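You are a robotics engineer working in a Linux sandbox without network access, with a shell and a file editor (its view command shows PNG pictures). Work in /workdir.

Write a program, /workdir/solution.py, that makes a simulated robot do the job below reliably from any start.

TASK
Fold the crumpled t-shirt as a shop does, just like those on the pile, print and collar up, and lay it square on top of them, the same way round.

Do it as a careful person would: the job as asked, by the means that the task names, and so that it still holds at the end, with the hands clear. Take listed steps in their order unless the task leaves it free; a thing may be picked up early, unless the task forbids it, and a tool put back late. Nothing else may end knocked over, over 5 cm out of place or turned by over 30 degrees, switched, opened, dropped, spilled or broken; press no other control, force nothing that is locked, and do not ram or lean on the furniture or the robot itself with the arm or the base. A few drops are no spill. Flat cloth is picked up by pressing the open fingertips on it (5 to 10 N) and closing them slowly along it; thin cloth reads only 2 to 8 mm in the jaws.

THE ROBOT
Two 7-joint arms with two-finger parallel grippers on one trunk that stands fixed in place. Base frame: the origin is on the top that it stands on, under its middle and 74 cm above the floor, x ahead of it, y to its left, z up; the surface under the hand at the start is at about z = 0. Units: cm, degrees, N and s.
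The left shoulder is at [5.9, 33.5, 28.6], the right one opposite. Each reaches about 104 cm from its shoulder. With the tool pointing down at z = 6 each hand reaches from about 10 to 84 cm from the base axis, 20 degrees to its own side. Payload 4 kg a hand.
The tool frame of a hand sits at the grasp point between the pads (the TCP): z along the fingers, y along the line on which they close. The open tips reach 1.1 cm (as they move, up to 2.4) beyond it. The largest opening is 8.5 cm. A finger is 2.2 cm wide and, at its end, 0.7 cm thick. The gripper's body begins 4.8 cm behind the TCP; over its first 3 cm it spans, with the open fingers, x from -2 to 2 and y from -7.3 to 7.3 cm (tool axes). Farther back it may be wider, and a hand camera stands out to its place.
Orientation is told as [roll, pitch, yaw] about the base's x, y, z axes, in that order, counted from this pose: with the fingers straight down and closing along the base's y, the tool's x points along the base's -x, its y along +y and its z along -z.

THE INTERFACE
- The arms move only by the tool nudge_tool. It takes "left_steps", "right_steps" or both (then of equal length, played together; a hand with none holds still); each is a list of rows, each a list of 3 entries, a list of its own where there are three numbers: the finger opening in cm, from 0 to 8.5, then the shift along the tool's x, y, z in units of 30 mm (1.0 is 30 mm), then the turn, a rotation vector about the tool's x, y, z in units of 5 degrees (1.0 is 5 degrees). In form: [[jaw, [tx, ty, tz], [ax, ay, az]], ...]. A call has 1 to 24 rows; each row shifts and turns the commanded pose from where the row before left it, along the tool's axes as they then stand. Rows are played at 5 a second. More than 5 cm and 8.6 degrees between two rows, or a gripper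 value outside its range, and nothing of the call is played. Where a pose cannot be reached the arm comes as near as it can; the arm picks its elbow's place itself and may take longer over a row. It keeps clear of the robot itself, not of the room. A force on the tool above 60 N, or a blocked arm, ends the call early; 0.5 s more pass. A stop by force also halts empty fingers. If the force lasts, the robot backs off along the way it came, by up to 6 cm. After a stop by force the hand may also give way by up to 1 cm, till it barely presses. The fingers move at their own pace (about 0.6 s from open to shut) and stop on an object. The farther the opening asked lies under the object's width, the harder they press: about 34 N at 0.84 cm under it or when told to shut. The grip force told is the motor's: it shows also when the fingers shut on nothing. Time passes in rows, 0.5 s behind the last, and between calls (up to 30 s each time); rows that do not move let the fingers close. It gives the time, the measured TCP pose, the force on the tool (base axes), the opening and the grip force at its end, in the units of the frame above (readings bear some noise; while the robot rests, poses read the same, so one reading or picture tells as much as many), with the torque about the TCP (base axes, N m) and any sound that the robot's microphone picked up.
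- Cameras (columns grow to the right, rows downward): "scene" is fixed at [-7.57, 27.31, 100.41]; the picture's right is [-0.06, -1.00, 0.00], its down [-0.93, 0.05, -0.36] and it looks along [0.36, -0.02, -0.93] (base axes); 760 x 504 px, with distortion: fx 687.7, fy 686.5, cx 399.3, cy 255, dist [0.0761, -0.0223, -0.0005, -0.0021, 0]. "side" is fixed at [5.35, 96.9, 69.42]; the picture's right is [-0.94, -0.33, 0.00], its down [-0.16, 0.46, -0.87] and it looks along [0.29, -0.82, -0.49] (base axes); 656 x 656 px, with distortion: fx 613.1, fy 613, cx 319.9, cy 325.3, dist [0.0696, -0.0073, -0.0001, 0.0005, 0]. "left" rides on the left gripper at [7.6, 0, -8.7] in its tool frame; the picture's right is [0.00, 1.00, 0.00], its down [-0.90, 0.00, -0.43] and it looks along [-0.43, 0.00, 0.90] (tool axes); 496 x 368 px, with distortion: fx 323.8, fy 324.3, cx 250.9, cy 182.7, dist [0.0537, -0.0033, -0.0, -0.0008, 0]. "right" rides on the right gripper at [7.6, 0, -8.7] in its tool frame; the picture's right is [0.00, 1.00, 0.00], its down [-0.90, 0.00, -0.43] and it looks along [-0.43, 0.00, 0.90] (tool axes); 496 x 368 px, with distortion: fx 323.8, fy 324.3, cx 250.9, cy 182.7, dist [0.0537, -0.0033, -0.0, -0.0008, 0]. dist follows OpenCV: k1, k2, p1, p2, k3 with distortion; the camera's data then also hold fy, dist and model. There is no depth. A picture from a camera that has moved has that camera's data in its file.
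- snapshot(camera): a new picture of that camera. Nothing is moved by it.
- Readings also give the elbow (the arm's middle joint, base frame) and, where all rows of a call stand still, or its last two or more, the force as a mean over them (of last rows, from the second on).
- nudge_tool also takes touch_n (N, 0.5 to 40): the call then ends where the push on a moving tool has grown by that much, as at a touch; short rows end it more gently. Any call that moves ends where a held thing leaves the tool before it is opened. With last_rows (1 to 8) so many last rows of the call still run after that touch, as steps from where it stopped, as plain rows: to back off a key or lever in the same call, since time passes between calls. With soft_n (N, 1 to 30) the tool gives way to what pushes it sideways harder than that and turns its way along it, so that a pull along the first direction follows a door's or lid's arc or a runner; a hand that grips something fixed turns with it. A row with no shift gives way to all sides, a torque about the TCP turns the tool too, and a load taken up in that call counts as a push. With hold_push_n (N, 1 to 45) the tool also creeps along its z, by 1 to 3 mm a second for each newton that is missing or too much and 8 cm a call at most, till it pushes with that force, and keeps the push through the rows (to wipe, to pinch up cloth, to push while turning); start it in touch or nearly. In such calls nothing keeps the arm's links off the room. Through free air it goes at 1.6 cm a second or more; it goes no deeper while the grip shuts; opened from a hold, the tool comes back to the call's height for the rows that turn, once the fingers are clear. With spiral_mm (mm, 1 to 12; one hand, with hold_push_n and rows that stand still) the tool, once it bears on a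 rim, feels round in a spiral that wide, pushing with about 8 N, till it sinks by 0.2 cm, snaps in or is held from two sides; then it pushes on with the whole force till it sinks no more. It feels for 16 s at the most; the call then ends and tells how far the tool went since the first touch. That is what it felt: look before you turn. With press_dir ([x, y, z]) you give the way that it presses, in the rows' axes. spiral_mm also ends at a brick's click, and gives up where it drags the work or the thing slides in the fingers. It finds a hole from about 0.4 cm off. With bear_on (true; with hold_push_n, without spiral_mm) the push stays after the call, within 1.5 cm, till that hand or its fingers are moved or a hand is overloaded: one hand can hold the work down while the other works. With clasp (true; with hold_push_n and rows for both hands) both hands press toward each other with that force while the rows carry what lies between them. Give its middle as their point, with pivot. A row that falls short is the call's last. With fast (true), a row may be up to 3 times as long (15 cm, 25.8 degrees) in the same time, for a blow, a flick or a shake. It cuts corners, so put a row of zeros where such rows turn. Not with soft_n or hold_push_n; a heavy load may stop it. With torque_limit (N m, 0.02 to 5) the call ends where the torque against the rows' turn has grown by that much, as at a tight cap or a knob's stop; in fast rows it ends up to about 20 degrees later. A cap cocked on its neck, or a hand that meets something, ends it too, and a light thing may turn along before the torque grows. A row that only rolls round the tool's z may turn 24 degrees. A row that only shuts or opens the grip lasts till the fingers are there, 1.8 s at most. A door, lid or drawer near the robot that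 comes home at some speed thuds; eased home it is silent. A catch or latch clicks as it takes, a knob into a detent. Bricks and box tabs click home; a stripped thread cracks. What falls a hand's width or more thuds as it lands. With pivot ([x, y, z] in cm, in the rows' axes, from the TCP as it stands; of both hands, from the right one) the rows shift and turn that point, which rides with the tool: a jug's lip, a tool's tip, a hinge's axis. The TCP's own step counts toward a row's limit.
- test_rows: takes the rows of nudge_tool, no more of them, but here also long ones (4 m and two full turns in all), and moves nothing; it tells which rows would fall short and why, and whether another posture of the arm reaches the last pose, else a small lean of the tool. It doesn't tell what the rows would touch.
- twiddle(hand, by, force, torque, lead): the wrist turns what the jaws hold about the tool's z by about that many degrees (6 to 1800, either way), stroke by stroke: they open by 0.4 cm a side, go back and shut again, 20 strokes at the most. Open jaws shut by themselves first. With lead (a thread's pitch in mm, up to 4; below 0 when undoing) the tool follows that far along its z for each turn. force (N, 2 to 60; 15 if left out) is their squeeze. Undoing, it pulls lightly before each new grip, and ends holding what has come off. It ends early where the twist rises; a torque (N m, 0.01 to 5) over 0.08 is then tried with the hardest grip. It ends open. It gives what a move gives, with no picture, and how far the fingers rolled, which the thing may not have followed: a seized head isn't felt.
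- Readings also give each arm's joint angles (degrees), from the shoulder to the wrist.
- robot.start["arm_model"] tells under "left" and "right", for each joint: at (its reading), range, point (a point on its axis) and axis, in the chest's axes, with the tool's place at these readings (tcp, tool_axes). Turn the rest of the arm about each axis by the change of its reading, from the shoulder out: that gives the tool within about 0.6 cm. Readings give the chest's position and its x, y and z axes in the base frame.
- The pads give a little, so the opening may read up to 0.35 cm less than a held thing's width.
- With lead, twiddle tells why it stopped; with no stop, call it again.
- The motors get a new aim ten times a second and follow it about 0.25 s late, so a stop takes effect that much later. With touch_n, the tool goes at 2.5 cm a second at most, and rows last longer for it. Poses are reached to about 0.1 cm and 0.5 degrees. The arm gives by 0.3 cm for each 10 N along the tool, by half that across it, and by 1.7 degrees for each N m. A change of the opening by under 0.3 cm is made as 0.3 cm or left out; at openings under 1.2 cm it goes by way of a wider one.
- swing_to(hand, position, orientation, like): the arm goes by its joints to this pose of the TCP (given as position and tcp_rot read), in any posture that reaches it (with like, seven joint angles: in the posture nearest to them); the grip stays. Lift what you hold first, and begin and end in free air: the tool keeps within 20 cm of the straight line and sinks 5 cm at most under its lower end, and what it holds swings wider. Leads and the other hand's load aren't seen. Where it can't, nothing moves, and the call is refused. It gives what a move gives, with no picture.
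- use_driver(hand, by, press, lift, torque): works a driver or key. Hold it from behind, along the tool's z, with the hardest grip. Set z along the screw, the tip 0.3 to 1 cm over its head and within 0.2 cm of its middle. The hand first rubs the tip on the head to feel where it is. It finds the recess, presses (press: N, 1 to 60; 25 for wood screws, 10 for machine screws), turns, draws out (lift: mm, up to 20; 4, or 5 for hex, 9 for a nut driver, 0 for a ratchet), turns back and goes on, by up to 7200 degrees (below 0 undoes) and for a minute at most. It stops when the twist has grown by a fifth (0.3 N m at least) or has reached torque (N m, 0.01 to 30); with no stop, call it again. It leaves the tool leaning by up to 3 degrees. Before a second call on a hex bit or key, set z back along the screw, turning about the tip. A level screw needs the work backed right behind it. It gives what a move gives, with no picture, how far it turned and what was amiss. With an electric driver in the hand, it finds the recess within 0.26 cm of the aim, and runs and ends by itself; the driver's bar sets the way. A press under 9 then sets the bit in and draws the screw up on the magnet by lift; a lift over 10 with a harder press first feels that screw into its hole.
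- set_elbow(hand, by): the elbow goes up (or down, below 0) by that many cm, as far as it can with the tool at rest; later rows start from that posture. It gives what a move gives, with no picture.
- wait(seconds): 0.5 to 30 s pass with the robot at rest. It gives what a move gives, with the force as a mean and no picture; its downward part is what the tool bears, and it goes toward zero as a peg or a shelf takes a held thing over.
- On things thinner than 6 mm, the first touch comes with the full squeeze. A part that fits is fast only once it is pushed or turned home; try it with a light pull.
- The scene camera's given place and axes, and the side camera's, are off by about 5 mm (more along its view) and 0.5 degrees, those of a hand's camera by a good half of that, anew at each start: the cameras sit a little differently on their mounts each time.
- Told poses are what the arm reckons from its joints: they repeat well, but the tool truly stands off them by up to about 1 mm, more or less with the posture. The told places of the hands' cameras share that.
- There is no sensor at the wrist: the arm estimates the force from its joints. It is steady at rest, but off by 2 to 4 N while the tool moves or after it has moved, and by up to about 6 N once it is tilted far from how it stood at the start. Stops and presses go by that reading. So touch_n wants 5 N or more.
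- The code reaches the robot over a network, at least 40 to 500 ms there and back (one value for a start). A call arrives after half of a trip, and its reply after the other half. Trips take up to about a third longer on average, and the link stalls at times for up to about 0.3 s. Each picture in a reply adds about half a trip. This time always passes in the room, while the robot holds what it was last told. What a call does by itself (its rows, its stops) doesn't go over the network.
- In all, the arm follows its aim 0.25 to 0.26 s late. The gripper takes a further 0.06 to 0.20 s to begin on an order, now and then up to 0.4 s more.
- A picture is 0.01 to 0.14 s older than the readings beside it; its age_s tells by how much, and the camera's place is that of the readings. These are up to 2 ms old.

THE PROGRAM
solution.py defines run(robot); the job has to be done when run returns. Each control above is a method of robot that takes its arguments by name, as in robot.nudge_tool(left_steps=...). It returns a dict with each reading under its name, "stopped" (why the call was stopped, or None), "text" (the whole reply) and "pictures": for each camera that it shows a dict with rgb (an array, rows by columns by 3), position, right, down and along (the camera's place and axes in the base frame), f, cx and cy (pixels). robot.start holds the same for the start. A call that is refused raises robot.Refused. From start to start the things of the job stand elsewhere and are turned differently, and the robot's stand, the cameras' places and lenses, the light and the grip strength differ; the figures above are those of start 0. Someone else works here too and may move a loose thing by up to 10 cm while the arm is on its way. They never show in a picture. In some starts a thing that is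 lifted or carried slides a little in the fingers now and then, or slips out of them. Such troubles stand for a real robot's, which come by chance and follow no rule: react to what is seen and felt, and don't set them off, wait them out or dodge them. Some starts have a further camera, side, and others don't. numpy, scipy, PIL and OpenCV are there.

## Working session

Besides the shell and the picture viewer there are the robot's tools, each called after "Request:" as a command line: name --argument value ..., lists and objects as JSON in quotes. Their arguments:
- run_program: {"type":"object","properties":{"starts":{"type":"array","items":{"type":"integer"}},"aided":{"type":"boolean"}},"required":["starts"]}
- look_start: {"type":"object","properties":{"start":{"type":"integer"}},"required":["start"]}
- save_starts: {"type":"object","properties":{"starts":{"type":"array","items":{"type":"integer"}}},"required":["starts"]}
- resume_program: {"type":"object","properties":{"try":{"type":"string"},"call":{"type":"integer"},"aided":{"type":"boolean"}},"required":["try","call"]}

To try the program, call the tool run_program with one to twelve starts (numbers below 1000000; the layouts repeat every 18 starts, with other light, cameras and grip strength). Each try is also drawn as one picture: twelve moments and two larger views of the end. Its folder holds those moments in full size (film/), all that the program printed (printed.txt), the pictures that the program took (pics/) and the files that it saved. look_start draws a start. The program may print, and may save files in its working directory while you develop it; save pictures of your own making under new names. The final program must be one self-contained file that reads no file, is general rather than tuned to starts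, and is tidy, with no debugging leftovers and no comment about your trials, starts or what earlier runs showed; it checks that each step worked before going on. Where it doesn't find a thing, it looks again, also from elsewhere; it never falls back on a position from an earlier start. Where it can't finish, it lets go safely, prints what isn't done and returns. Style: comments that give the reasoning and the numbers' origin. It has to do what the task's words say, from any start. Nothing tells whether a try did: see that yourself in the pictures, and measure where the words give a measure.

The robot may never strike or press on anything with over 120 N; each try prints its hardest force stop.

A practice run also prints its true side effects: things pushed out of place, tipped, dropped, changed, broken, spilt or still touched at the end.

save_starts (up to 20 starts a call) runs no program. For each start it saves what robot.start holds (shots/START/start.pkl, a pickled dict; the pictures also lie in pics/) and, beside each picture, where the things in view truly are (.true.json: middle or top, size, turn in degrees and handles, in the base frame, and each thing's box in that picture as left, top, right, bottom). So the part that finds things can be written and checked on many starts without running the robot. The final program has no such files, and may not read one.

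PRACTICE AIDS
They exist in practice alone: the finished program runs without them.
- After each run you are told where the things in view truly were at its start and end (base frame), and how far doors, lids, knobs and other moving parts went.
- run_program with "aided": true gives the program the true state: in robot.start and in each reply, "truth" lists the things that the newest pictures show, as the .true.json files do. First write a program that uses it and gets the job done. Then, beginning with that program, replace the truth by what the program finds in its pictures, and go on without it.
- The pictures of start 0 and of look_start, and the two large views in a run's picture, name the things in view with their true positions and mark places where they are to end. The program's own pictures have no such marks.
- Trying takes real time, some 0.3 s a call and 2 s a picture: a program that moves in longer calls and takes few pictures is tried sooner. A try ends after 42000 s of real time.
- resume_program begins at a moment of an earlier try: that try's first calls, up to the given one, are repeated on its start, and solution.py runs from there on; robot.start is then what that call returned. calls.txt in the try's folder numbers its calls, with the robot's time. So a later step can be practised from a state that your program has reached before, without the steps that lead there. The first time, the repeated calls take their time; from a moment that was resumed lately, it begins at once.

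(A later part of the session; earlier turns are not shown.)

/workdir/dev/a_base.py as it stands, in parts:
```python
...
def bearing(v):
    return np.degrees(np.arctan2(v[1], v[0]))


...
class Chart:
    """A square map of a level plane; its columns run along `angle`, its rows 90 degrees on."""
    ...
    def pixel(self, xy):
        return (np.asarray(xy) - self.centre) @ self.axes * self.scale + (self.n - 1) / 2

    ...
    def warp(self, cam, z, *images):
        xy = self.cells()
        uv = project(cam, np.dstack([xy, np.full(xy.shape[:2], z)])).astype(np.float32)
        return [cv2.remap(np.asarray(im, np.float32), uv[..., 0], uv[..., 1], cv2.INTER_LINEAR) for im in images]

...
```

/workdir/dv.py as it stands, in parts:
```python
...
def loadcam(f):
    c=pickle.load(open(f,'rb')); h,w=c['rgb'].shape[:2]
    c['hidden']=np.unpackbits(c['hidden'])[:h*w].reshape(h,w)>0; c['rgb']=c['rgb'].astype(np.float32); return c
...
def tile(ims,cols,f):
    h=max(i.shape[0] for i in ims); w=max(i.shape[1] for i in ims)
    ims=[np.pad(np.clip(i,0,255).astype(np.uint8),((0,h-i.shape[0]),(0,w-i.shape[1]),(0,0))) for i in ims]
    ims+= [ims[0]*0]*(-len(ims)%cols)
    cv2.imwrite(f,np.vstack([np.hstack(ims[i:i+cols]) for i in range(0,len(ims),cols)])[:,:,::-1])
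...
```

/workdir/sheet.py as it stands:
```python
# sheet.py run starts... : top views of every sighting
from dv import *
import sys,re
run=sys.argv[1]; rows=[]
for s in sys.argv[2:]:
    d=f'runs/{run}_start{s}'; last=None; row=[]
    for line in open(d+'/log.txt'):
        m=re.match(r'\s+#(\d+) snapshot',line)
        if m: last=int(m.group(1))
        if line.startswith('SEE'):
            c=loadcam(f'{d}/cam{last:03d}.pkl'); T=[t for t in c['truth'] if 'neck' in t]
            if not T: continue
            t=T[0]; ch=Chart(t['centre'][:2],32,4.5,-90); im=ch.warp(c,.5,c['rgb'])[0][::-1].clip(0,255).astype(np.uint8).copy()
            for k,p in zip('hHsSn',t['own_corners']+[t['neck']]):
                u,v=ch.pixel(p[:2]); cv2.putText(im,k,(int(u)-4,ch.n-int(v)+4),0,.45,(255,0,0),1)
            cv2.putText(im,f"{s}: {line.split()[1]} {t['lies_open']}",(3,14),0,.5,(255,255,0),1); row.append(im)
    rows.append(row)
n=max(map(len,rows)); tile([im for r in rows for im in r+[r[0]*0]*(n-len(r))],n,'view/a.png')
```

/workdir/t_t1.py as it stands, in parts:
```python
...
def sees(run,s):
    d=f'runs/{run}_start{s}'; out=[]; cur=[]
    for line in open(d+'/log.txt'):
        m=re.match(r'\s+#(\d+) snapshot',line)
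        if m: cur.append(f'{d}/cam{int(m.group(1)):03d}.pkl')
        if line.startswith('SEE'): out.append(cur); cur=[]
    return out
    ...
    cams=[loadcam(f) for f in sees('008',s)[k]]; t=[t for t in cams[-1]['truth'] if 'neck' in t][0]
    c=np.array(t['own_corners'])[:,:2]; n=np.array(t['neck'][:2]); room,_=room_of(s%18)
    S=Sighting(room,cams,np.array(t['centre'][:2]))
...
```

View /workdir/view/a.png

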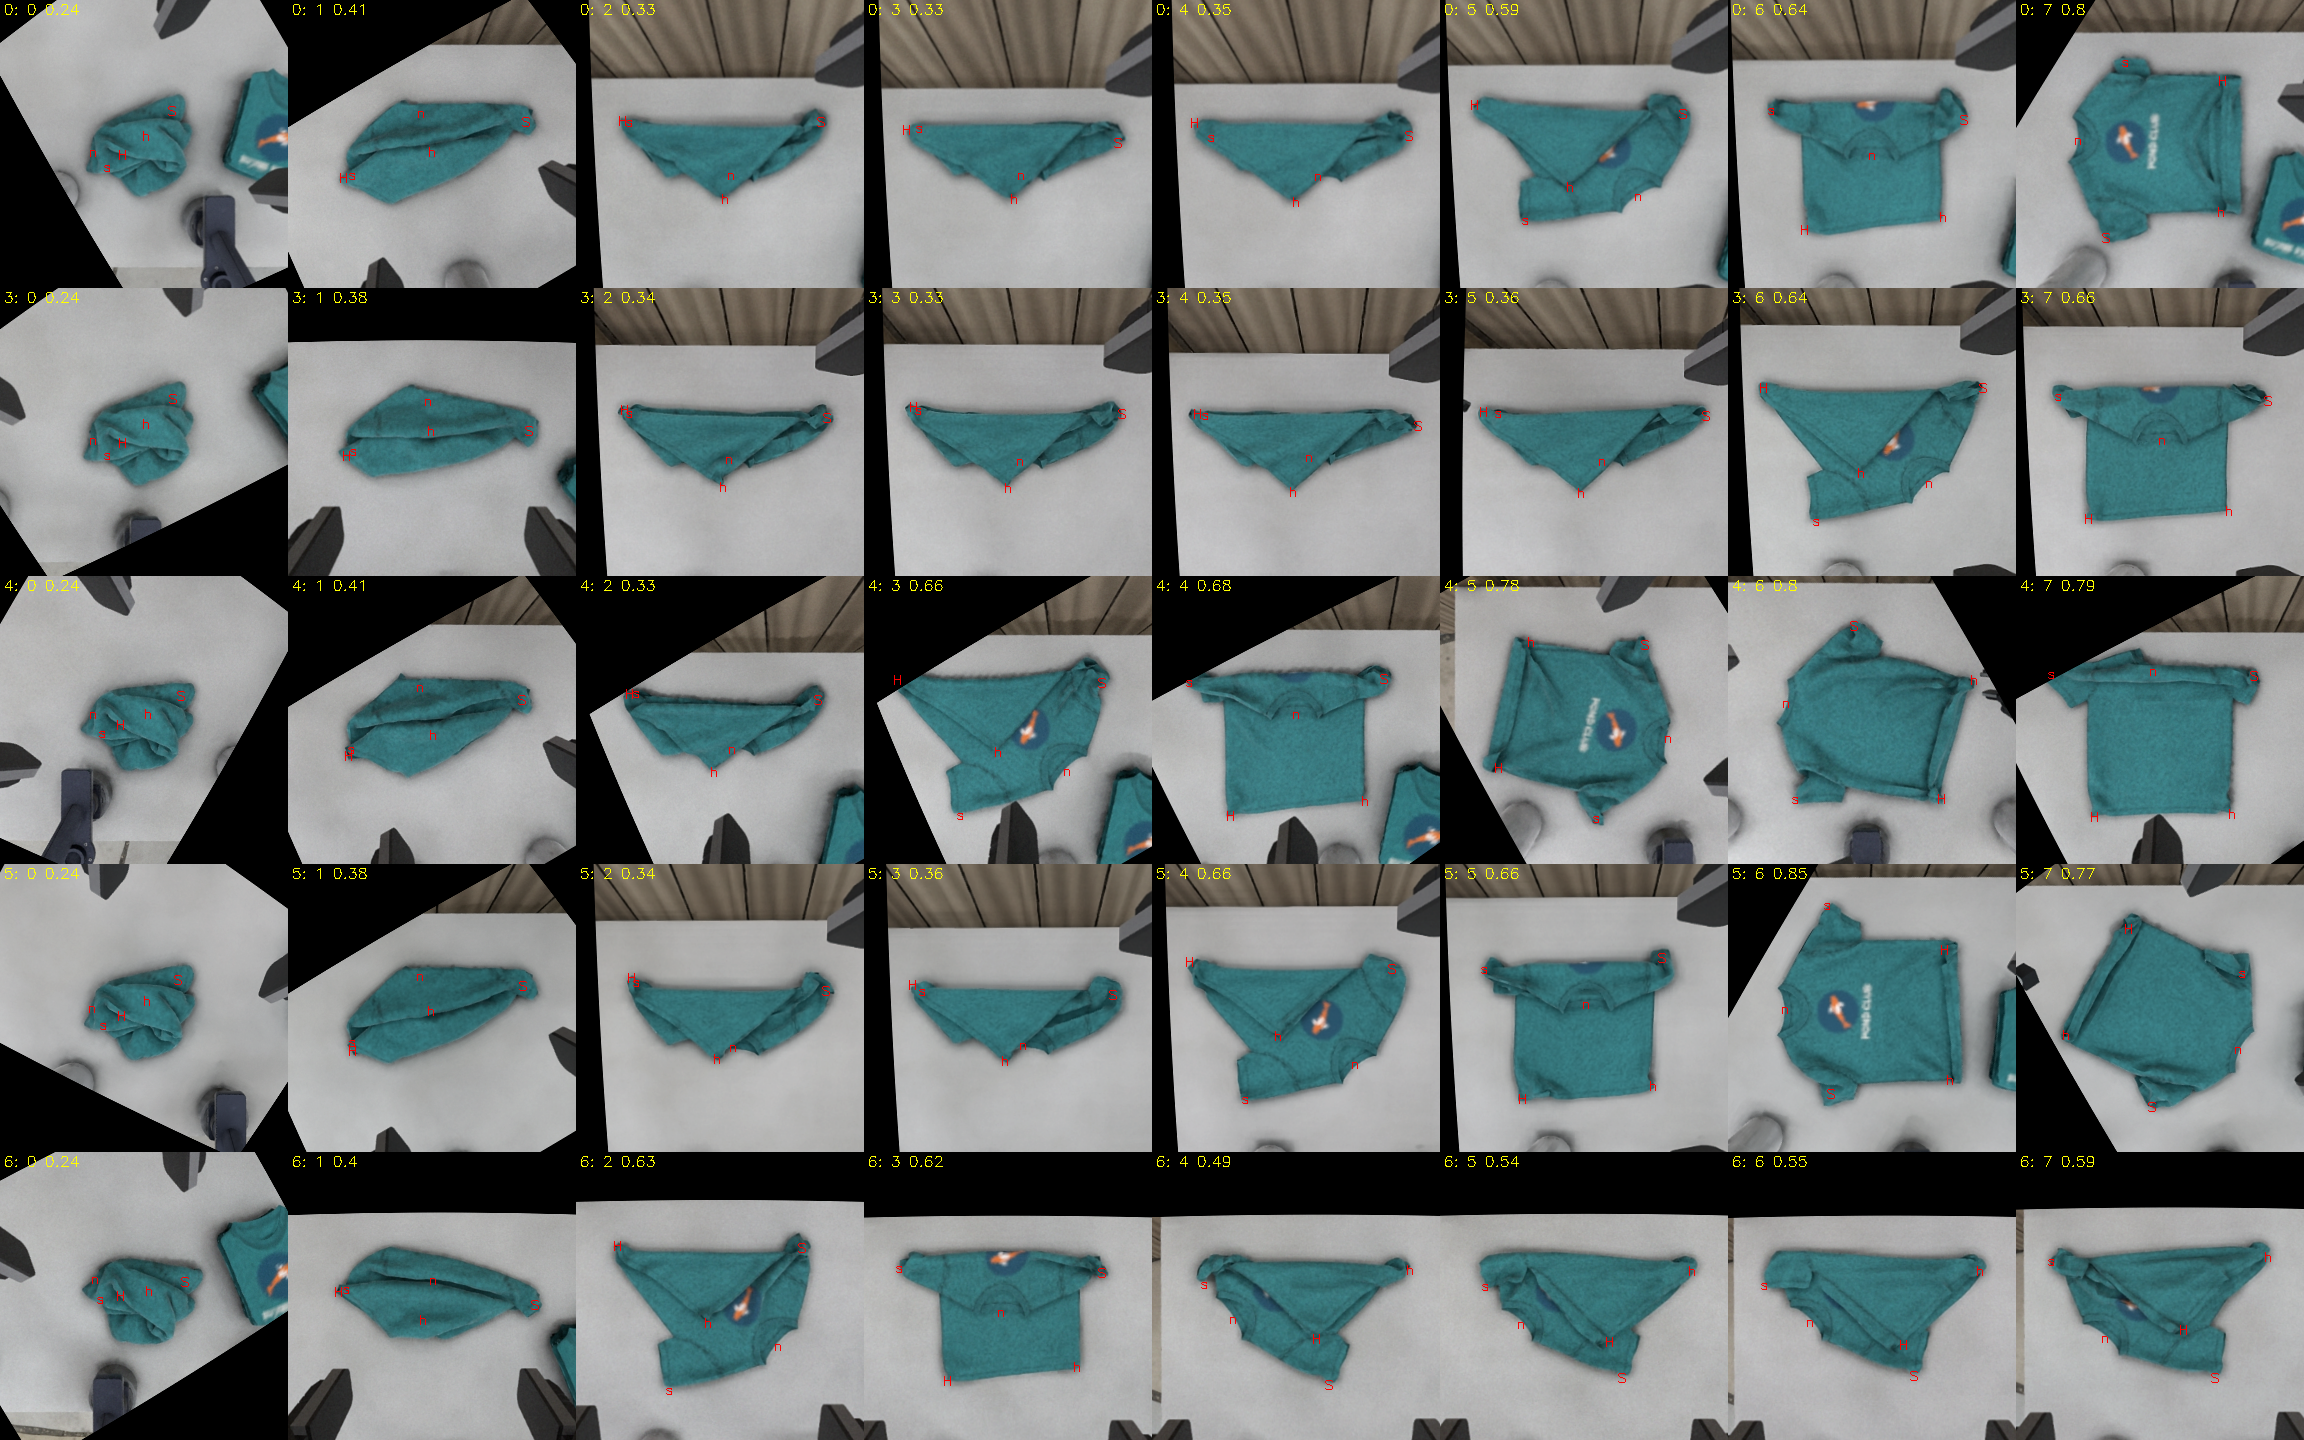

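```bash
cd /workdir && python3 sheet.py 009 7 9 12 15 17 && for s in 7 9 12 15 17 2; do echo == $s; grep -v '^   [ #]' runs/009_start$s/log.txt | grep "^VAR\|^LAY\|^held\|^agree" | cut -c1-100 | paste -sd' ' | sed 's/agreement/\n/g;s/cost [0-9.]*//g;s/slack [0-9.]*//g;s/strain//g;s/face_up//g;s/held True//g'; done; cp view/a.png view/b.png; python3 sheet.py 009 2
```

```text
== 7
VARIANT 7 {'hem': 'A', 'side': 'X', 'half': 'collar', 'hands': 2, 'lean': 20} [1, 0.66, 0.33, 0] 
 0.46 hem 0.00  False LAY tip  [48. 18.] 285.0 flip False  0.1   None 
 0.39 hem 0.00  False LAY corners  [48. 27.] 0.0 flip True  0.2   41.381184596895636 
 0.48 hem 0.00  True LAY corners  [48. 27.] 0.0 flip True  1.1   42.94777204235048 
 0.45 hem 0.97  True LAY hem  [42.  6.] 285.0 flip True  5.3  held False 26.62404098989239 
 0.49 hem 0.00  False LAY tip  [30. 63.] 105.0 flip False  0.0   None 
 0.41 hem 0.27  False LAY corners  [48. 27.] 0.0 flip False  0.0   42.40972195782632 
 0.33 hem 0.00  False LAY corners  [48. 27.] 0.0 flip False  0.0   38.04022324317517
== 9
VARIANT 9 {'hem': 'C', 'side': 'X', 'half': 'hem', 'hands': 1, 'lean': 45} [1, 1, 0.75, 0.5, 0.25, 0 
 0.45 hem 0.00  False LAY tip  [ 42. -21.] 270.0 flip False  0.0   None 
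 0.40 hem 0.00  False LAY corners  [48. -3.] 345.0 flip True  0.0   41.07818506972908 
 0.41 hem 0.00  False LAY corners  [48. -3.] 345.0 flip False  0.0   42.10584247410616 
 0.37 hem 0.00  False LAY corners  [48. -3.] 345.0 flip False  0.1   44.51069451612359 
 0.34 hem 0.00  False LAY corners  [48. -3.] 345.0 flip False  0.0   38.29423971334155 
 0.44 hem 0.00  False LAY corners  [48. -3.] 345.0 flip False  0.0   44.2643705221413 
 0.31 hem 0.52  False LAY corners  [48. -3.] 345.0 flip False  0.0   46.873002502206745
== 12
VARIANT 12 {'hem': 'B', 'side': 'X', 'half': 'hem', 'hands': 2, 'lean': 45} [1, 1, 0.75, 0.5, 0.25,  
 0.44 hem 0.00  False LAY tip  [ 42. -21.] 270.0 flip False  0.0   None 
 0.39 hem 0.00  False LAY corners  [48. 27.] 0.0 flip True  0.0   39.4651723782161 
 0.47 hem 0.00  True LAY corners  [48. 27.] 0.0 flip True  1.2   39.62635023391908 
 0.52 hem 1.00  True LAY hem  [51. 12.] 15.0 flip True  13.9   25.502658657298184 
 0.54 hem 0.00  True LAY corners  [48. 27.] 0.0 flip True  1.1   37.815029437406075 
 0.56 hem 1.00  True LAY hem  [42. 27.] 60.0 flip True  11.5   25.29091861373949 
 0.51 hem 0.00  True LAY corners  [48. 27.] 0.0 flip False  0.1   46.82167222051523
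== 15
VARIANT 15 {'hem': 'C', 'side': 'Y', 'half': 'collar', 'hands': 1, 'lean': 35} [1, 1, 0.75, 0.5, 0.2 
 0.45 hem 0.00  False LAY tip  [48. 30.] 75.0 flip False  0.1   None 
 0.44 hem 0.00  False LAY corners  [ 48. -27.] 0.0 flip True  0.0   37.574005044988574 
 0.40 hem 0.00  False LAY corners  [ 48. -27.] 0.0 flip False  0.0   37.58677921419369 
 0.43 hem 0.06  False LAY corners  [ 48. -27.] 0.0 flip False  0.0   40.25318654692451 
 0.35 hem 0.00  True LAY corners  [ 48. -27.] 0.0 flip False  0.0   38.92716495003729 
 0.37 hem 0.00  True LAY corners  [ 48. -27.] 0.0 flip False  0.0   40.54814067625438 
 0.38 hem 0.00  True LAY corners  [ 48. -27.] 0.0 flip False  0.0   39.057350001163414
== 17
VARIANT 17 {'hem': 'A', 'side': 'Y', 'half': 'hem', 'hands': 2, 'lean': 35} [1, 0.5, 0] 
 0.45 hem 0.00  False LAY tip  [48. 18.] 285.0 flip False  0.0   None 
 0.44 hem 0.00  False LAY corners  [48. 27.] 0.0 flip True  0.1   41.63012032369607 
 0.55 hem 1.00  False LAY hem  [39. 42.] 75.0 flip False  2.7   26.38889359295488 held False
== 2
VARIANT 2 {'hem': 'B', 'side': 'Y', 'half': 'hem', 'hands': 1, 'lean': 35} [1, 0.5, 0] 
 0.45 hem 0.00  False LAY tip  [ 42. -21.] 270.0 flip False  0.0   None 
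 0.41 hem 0.00  False LAY corners  [ 51. -21.] 0.0 flip True  0.0   40.20172297368247 
 0.50 hem 0.00  True LAY corners  [ 51. -21.] 0.0 flip True  0.0   41.57000537847145 
 0.49 hem 1.00  True LAY hem  [51.  9.] 15.0 flip True  9.4   24.524975640812613 
 0.51 hem 1.00  True LAY hem  [27. 18.] 105.0 flip True  4.7   23.611420284306956 
```

View /workdir/view/b.png

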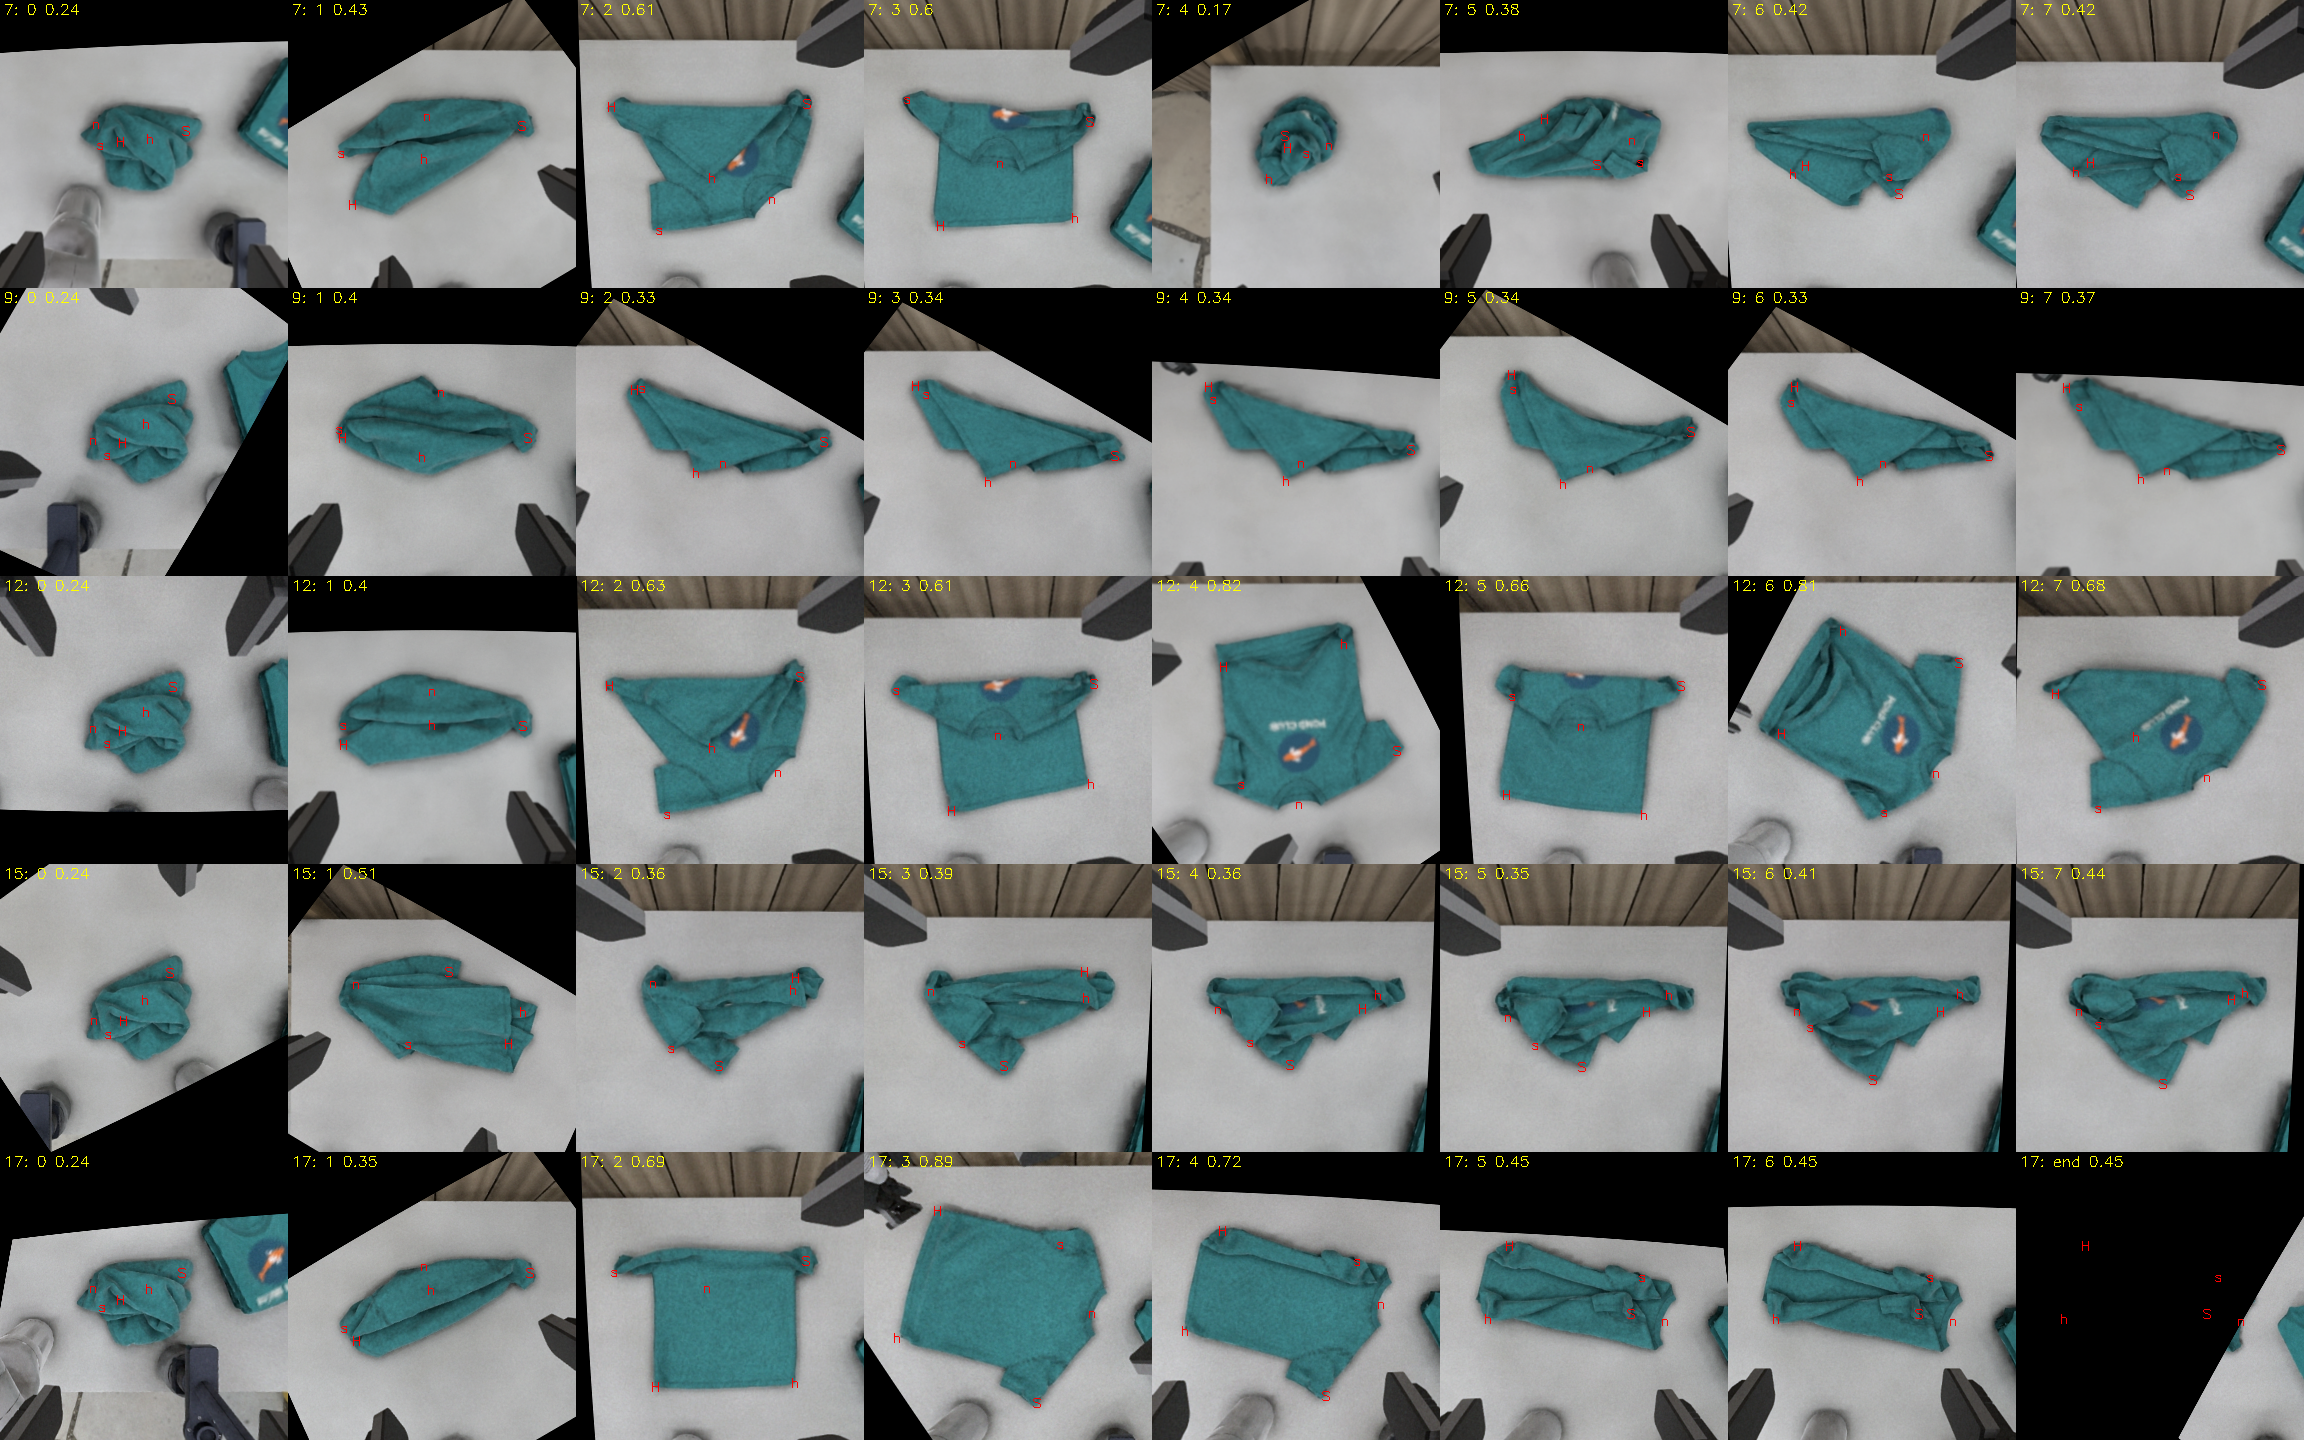

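View /workdir/view/a.png

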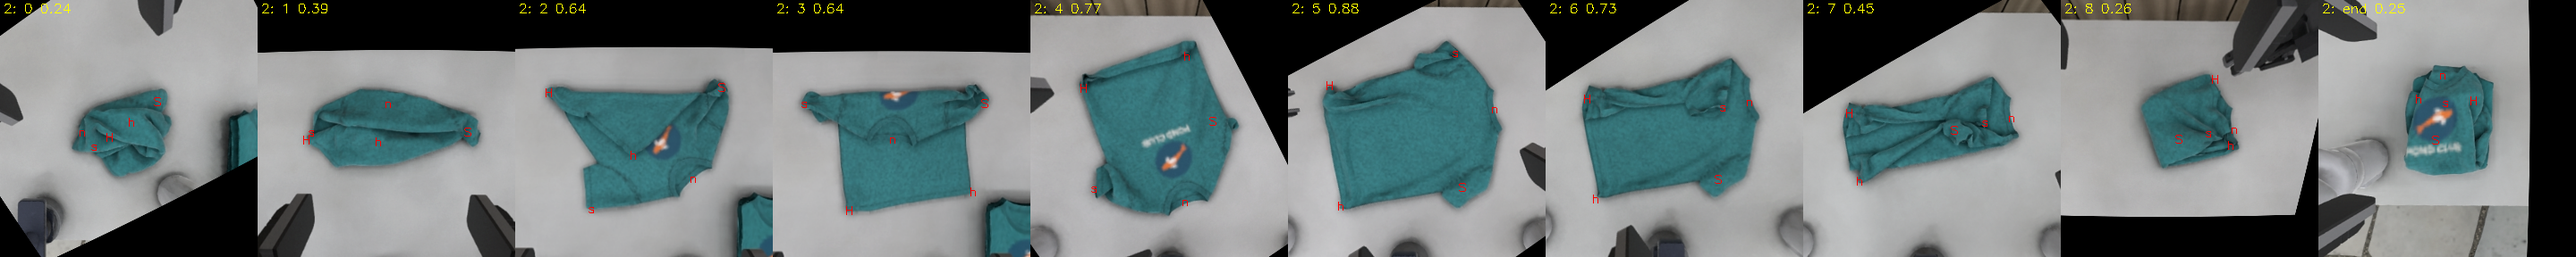

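```bash
cd /workdir && cat > big.py <<'E'
# big.py run start:see ... : larger top views
from dv import *
from t_t1 import sees
import sys
ims=[]
for a in sys.argv[2:]:
    s,k=a.split(':'); fs=sees(sys.argv[1],s)[int(k)]; c=loadcam(fs[-1] if int(k)<0 else fs[0]); t=[t for t in c['truth'] if 'neck' in t][0]
    C=np.array(t['own_corners']); ang=bearing(np.array(t['neck'][:2])-np.array(t['centre'][:2]))
    ch=Chart(t['centre'][:2],26,8,ang-90); im=ch.warp(c,t['centre'][2]+.3,c['rgb'])[0][::-1]; im=(255*(im.clip(0,255)/255)**.75).astype(np.uint8).copy()
    for l,p in zip('hHsSn',t['own_corners']+[t['neck']]):
        u,v=ch.pixel(p[:2]); cv2.putText(im,l,(int(u)-4,ch.n-int(v)+4),0,.45,(255,0,0),1)
    for g in range(0,ch.n,40): im[:6,g]=0; im[g,:6]=0
    cv2.putText(im,f"{a} {t['lies_open']} top {t['top_z']}",(9,20),0,.5,(200,0,0),1); ims.append(im)
tile(ims,min(4,len(ims)),'view/a.png')
E
python3 big.py 009 17:3 17:4 17:5 2:5 2:6 2:7 2:8 2:-1; sed -n '/^SEE 3/,$p' runs/009_start17/log.txt | grep -v "swing_to\|truth\|snapshot" | cut -c1-190 | head -70
```

```text
SEE 3 area 1305 blue 0 [0.89, [[25.4, 48.1, 0.2], [53.6, 39.1, 0.3], [46.2, 11.6, 0.1], [11.0, 17.0, 1.2]], [30.9, 4.7, 0.2], 3.3]
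flat? [14.8 15.2 15.3 16.3 15.8 15.7] [-40.1 -41.1 -41.4] 1.0
SIDE -1 [-14.3 -38.5] [-17.   -7.1] (np.float64(3.6), [[[7.0, -4.0], [-8.0, 8.0]], [[16.0, -3.0], [-24.0, 0.0]]])
        left [51.44, 36.69, 13.78] [0.1, 7.9, -26.8] F [0.1, 1.7, -0.2] gap 2.96 0.1 q [0, 35, 3, 92, 3, 60, -152]
        right [47.39, 8.16, 13.73] [-0.1, -16.2, 168.6] F [1.0, 0.4, 0.1] gap 8.53 0.1 q [39, 53, 1, 56, -14, 82, -46]
   #47 nudge_tool {'left_steps': 3, 'right_steps': 3} t=162.7 real=1176 
        left [51.31, 36.54, 2.72] [0.0, 8.2, -26.8] F [-0.1, 2.2, -0.9] gap 3.56 0.1 q [0, 45, 2, 97, 3, 45, -153]
        right [47.48, 8.25, 2.98] [-0.3, -15.8, 168.1] F [0.4, -0.1, 3.3] gap 3.52 0.7 q [39, 60, 1, 61, -14, 69, -44]
   #48 nudge_tool {'left_steps': 3, 'right_steps': 3, 'hold_push_n': 7} t=169.3 real=1265 
        left [51.47, 36.54, 2.75] [-0.1, 8.0, -26.8] F [-0.7, 2.7, 7.1] gap 0.84 3.7 q [0, 45, 3, 97, 3, 45, -153]
        right [47.52, 8.44, 3.06] [-0.4, -15.6, 168.2] F [2.2, 2.1, 7.1] gap 0.72 4.1 q [39, 60, 1, 61, -14, 69, -44]
   #49 nudge_tool {'left_steps': 8, 'right_steps': 8} t=171.7 real=1303 
        left [44.59, 38.24, 3.74] [-3.4, -10.9, -26.4] F [-0.8, -0.7, 1.6] gap 0.36 25.2 q [-26, 36, -14, 123, -6, 16, -133]
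        right [36.81, 9.99, 3.68] [-4.8, 23.4, 167.2] F [2.7, 3.2, -0.1] gap 0.4 34.5 q [86, 48, 29, 103, 2, 24, -80]
   #50 nudge_tool {'left_steps': 1, 'right_steps': 1} t=172.9 real=1322 
        left [44.65, 38.32, 3.75] [-3.4, -10.9, -26.4] F [-1.2, 1.2, -0.1] gap 3.04 0.1 q [-26, 36, -14, 123, -6, 16, -133]
        right [36.75, 9.84, 3.49] [-4.8, 23.4, 167.2] F [1.3, -0.5, 0.0] gap 3.0 0.1 q [86, 48, 29, 103, 2, 24, -80]
   #51 nudge_tool {'left_steps': 3, 'right_steps': 3} t=174.2 real=1335 
        left [43.69, 38.57, 13.3] [-3.6, -10.5, -26.3] F [-1.2, 2.0, -0.2] gap 3.04 0.1 q [-28, 22, -14, 119, -8, 34, -133]
        right [35.84, 10.07, 13.32] [-4.6, 23.3, 167.4] F [2.8, -2.2, -1.7] gap 3.0 0.1 q [89, 37, 32, 100, 4, 37, -79]
        left [18.02, 53.88, 39.04] [0.3, 0.2, -120.0] F [1.7, 1.8, -1.4] gap 3.04 0.0 q [-58, -10, 2, 100, 0, 90, 0]
        right [27.5, 17.68, 49.51] [-7.8, 17.3, 177.5] F [0.7, -1.1, -0.7] gap 3.0 0.2 q [76, 28, 2, 37, 14, 102, -71]
   #54 nudge_tool {'right_steps': 1} t=187.6 real=1346 
        right [27.5, 17.68, 49.52] [-7.8, 17.3, 177.5] F [0.6, -0.9, -0.9] gap 8.53 0.1 q [76, 28, 2, 37, 14, 102, -71]
SEE 4 area 1034 blue 0 [0.72, [[25.4, 48.3, 0.2], [47.5, 40.2, 0.2], [40.8, 9.9, 1.0], [11.0, 17.0, 1.2]], [31.3, 4.9, 0.2], 4.4]
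STRIP [[7.6, 8.2, 7.1, 7.3, 8.0, 8.9, 8.3], [16.4, 23.6, 21.1, 16.5, 16.2, 16.0, 15.8]] [-40.4 -41.2 -41.5] [ 1.  -0.2  1.1]
SIDE 1 [ 14.7 -40.3] [23.6 -8.7] (np.float64(4.5), [[[8.0, 0.0], [24.0, 0.0]], [[-24.0, -1.0], [24.0, 0.0]]])
        left [27.9, 46.59, 13.79] [0.0, -8.0, -176.8] F [0.4, 2.7, -1.1] gap 3.04 0.1 q [-28, 14, 0, 128, 5, 45, 21]
        right [12.54, 4.02, 30.98] [-0.1, 0.1, 167.6] F [1.5, 0.2, 1.3] gap 8.53 0.1 q [78, 10, -2, 95, 0, 75, -93]
        right [11.13, 16.12, 13.56] [0.0, 24.0, -177.0] F [1.5, -1.4, -1.7] gap 8.53 0.2 q [99, 37, 1, 94, 29, 56, -113]
   #59 nudge_tool {'left_steps': 3, 'right_steps': 3} t=199.2 real=1358 
        left [26.89, 44.7, 2.79] [0.0, -8.2, -176.8] F [-1.1, 2.8, 0.1] gap 3.56 0.1 q [-24, 32, 2, 138, 7, 18, 16]
        right [12.15, 17.93, 2.75] [0.0, 24.1, -176.7] F [0.7, -0.4, 3.0] gap 3.52 0.8 q [100, 49, 4, 94, 32, 43, -118]
   #60 nudge_tool {'left_steps': 3, 'right_steps': 3, 'hold_push_n': 7} t=201.4 real=1388 
        left [26.89, 44.73, 2.72] [-0.3, -7.7, -177.1] F [0.2, 2.8, 6.5] gap 0.32 26.7 q [-24, 32, 2, 138, 8, 17, 16]
        right [12.27, 18.06, 2.81] [-0.4, 24.0, -176.9] F [0.2, 1.1, 8.8] gap 0.32 34.5 q [100, 49, 4, 94, 32, 43, -118]
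   #61 nudge_tool {'left_steps': 15, 'right_steps': 15} t=205.1 real=1445 
        left [34.25, 43.34, 4.36] [-1.2, -24.2, -176.4] F [0.2, 0.8, 1.5] gap 0.32 26.4 q [-13, 41, 2, 111, 6, 52, 7]
        right [35.9, 13.09, 4.24] [-1.2, -23.7, -176.5] F [0.8, -0.2, -1.5] gap 0.32 34.9 q [38, 62, -21, 63, 0, 73, -48]
   #62 nudge_tool {'left_steps': 1, 'right_steps': 1} t=206.1 real=1459 
        left [34.24, 43.34, 4.37] [-1.2, -24.2, -176.3] F [0.2, 1.6, 1.2] gap 3.0 0.0 q [-13, 41, 2, 111, 6, 52, 7]
        right [35.92, 13.1, 4.18] [-0.9, -23.9, -176.9] F [-0.1, -0.4, -0.7] gap 3.04 0.1 q [38, 62, -21, 62, 0, 73, -48]
   #63 nudge_tool {'left_steps': 3, 'right_steps': 3} t=208.1 real=1473 
        left [35.17, 43.12, 13.29] [-1.2, -24.2, -176.4] F [-0.8, 1.4, -0.1] gap 3.04 0.1 q [-13, 31, 2, 106, 5, 66, 8]
        right [36.86, 12.91, 13.27] [-0.9, -23.9, -176.9] F [2.6, 0.0, -0.6] gap 3.04 0.1 q [37, 56, -23, 57, 0, 84, -50]
        left [18.0, 53.85, 39.11] [0.0, 0.2, -119.8] F [0.1, 1.6, -0.2] gap 3.04 0.1 q [-59, -10, 1, 100, 0, 90, 0]
        right [24.72, 18.62, 41.47] [-9.3, 17.1, 177.1] F [-0.3, -0.6, 0.0] gap 3.04 0.0 q [77, 24, -2, 60, 16, 85, -80]
   #66 nudge_tool {'right_steps': 1} t=216.2 real=1479 
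        right [24.73, 18.61, 41.52] [-9.3, 17.1, 177.1] F [0.8, -1.4, -0.1] gap 8.53 0.0 q [77, 24, -2, 60, 16, 85, -80]
SEE 5 area 639 blue 0 [0.45, [[31.4, 44.9, 0.3], [47.5, 40.2, 0.2], [40.6, 10.6, 0.9], [32.4, 13.2, 4.2]], [30.8, 5.6, 0.2], 4.5]
STRIP [[8.6, 9.0, 8.1, 7.9, 8.7, 9.4, 8.4], [6.6, 6.6, 6.7, 7.2, 7.3, 8.1, 8.4]] [-40.6 -41.  -40.7] [ 1.3 -0.2  0.6]
HALF -0.5238097369716255 -40.2144953060224 ['left'] 0.3 [[[-0.0, 0.0], [0.0, -24.0]]]
        left [40.15, 42.89, 14.31] [0.1, 0.1, 166.2] F [-0.2, 2.9, -0.5] gap 3.04 0.1 q [-17, 20, -1, 117, 0, 43, 30]
        right [42.47, -17.32, 41.69] [2.2, 9.9, 169.8] F [2.6, -0.4, -0.6] gap 8.53 0.1 q [30, 6, 1, 80, 8, 87, -40]
        right [28.59, -41.26, 39.06] [0.0, 0.0, 160.1] F [0.0, 1.7, 0.4] gap 8.53 0.0 q [-19, -10, 1, 100, 0, 90, 0]
   #71 nudge_tool {'left_steps': 3} t=226.9 real=1488 
        left [40.07, 42.88, 3.23] [0.2, -0.1, 166.2] F [0.5, 2.7, 0.7] gap 3.52 0.1 q [-17, 34, 0, 124, 0, 22, 30]
   #72 nudge_tool {'left_steps': 3, 'hold_push_n': 7} t=228.5 real=1499 
        left [40.08, 42.95, 2.87] [-0.3, 0.0, 166.2] F [1.0, 1.5, 1.6] gap 0.0 25.7 q [-16, 35, 0, 124, 1, 21, 30]
   #73 nudge_tool {'left_steps': 1} t=229.7 real=1510 
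        left [40.08, 42.95, 2.87] [-0.3, 0.0, 166.2] F [1.0, 1.5, 1.6] gap 3.0 0.0 q [-16, 35, 0, 124, 1, 21, 30]
   #74 nudge_tool {'left_steps': 3} t=231.6 real=1516 
        left [40.11, 42.9, 13.21] [-0.3, 0.0, 166.1] F [2.4, 3.7, 0.1] gap 3.0 0.1 q [-16, 21, 0, 118, 1, 41, 30]
HALF -0.5238097369716255 -40.2144953060224 ['left'] 0.3 [[[-0.0, 0.0], [0.0, -24.0]]]
   #75 nudge_tool {'left_steps': 3} t=232.9 real=1518 
        left [40.04, 42.83, 3.17] [0.2, -0.2, 166.2] F [0.9, 3.7, 0.9] gap 3.48 0.1 q [-17, 34, 0, 124, 0, 22, 30]
   #76 nudge_tool {'left_steps': 3, 'hold_push_n': 7} t=234.7 real=1532 
        left [40.09, 42.88, 2.74] [0.2, -0.1, 166.1] F [0.4, 3.6, 0.6] gap 0.0 28.4 q [-17, 35, 0, 124, 0, 21, 30]
   #77 nudge_tool {'left_steps': 1} t=235.9 real=1541 
        left [40.07, 42.9, 2.76] [0.2, -0.1, 166.2] F [0.7, 3.6, 0.6] gap 3.0 0.0 q [-17, 35, 0, 124, 0, 21, 30]
```

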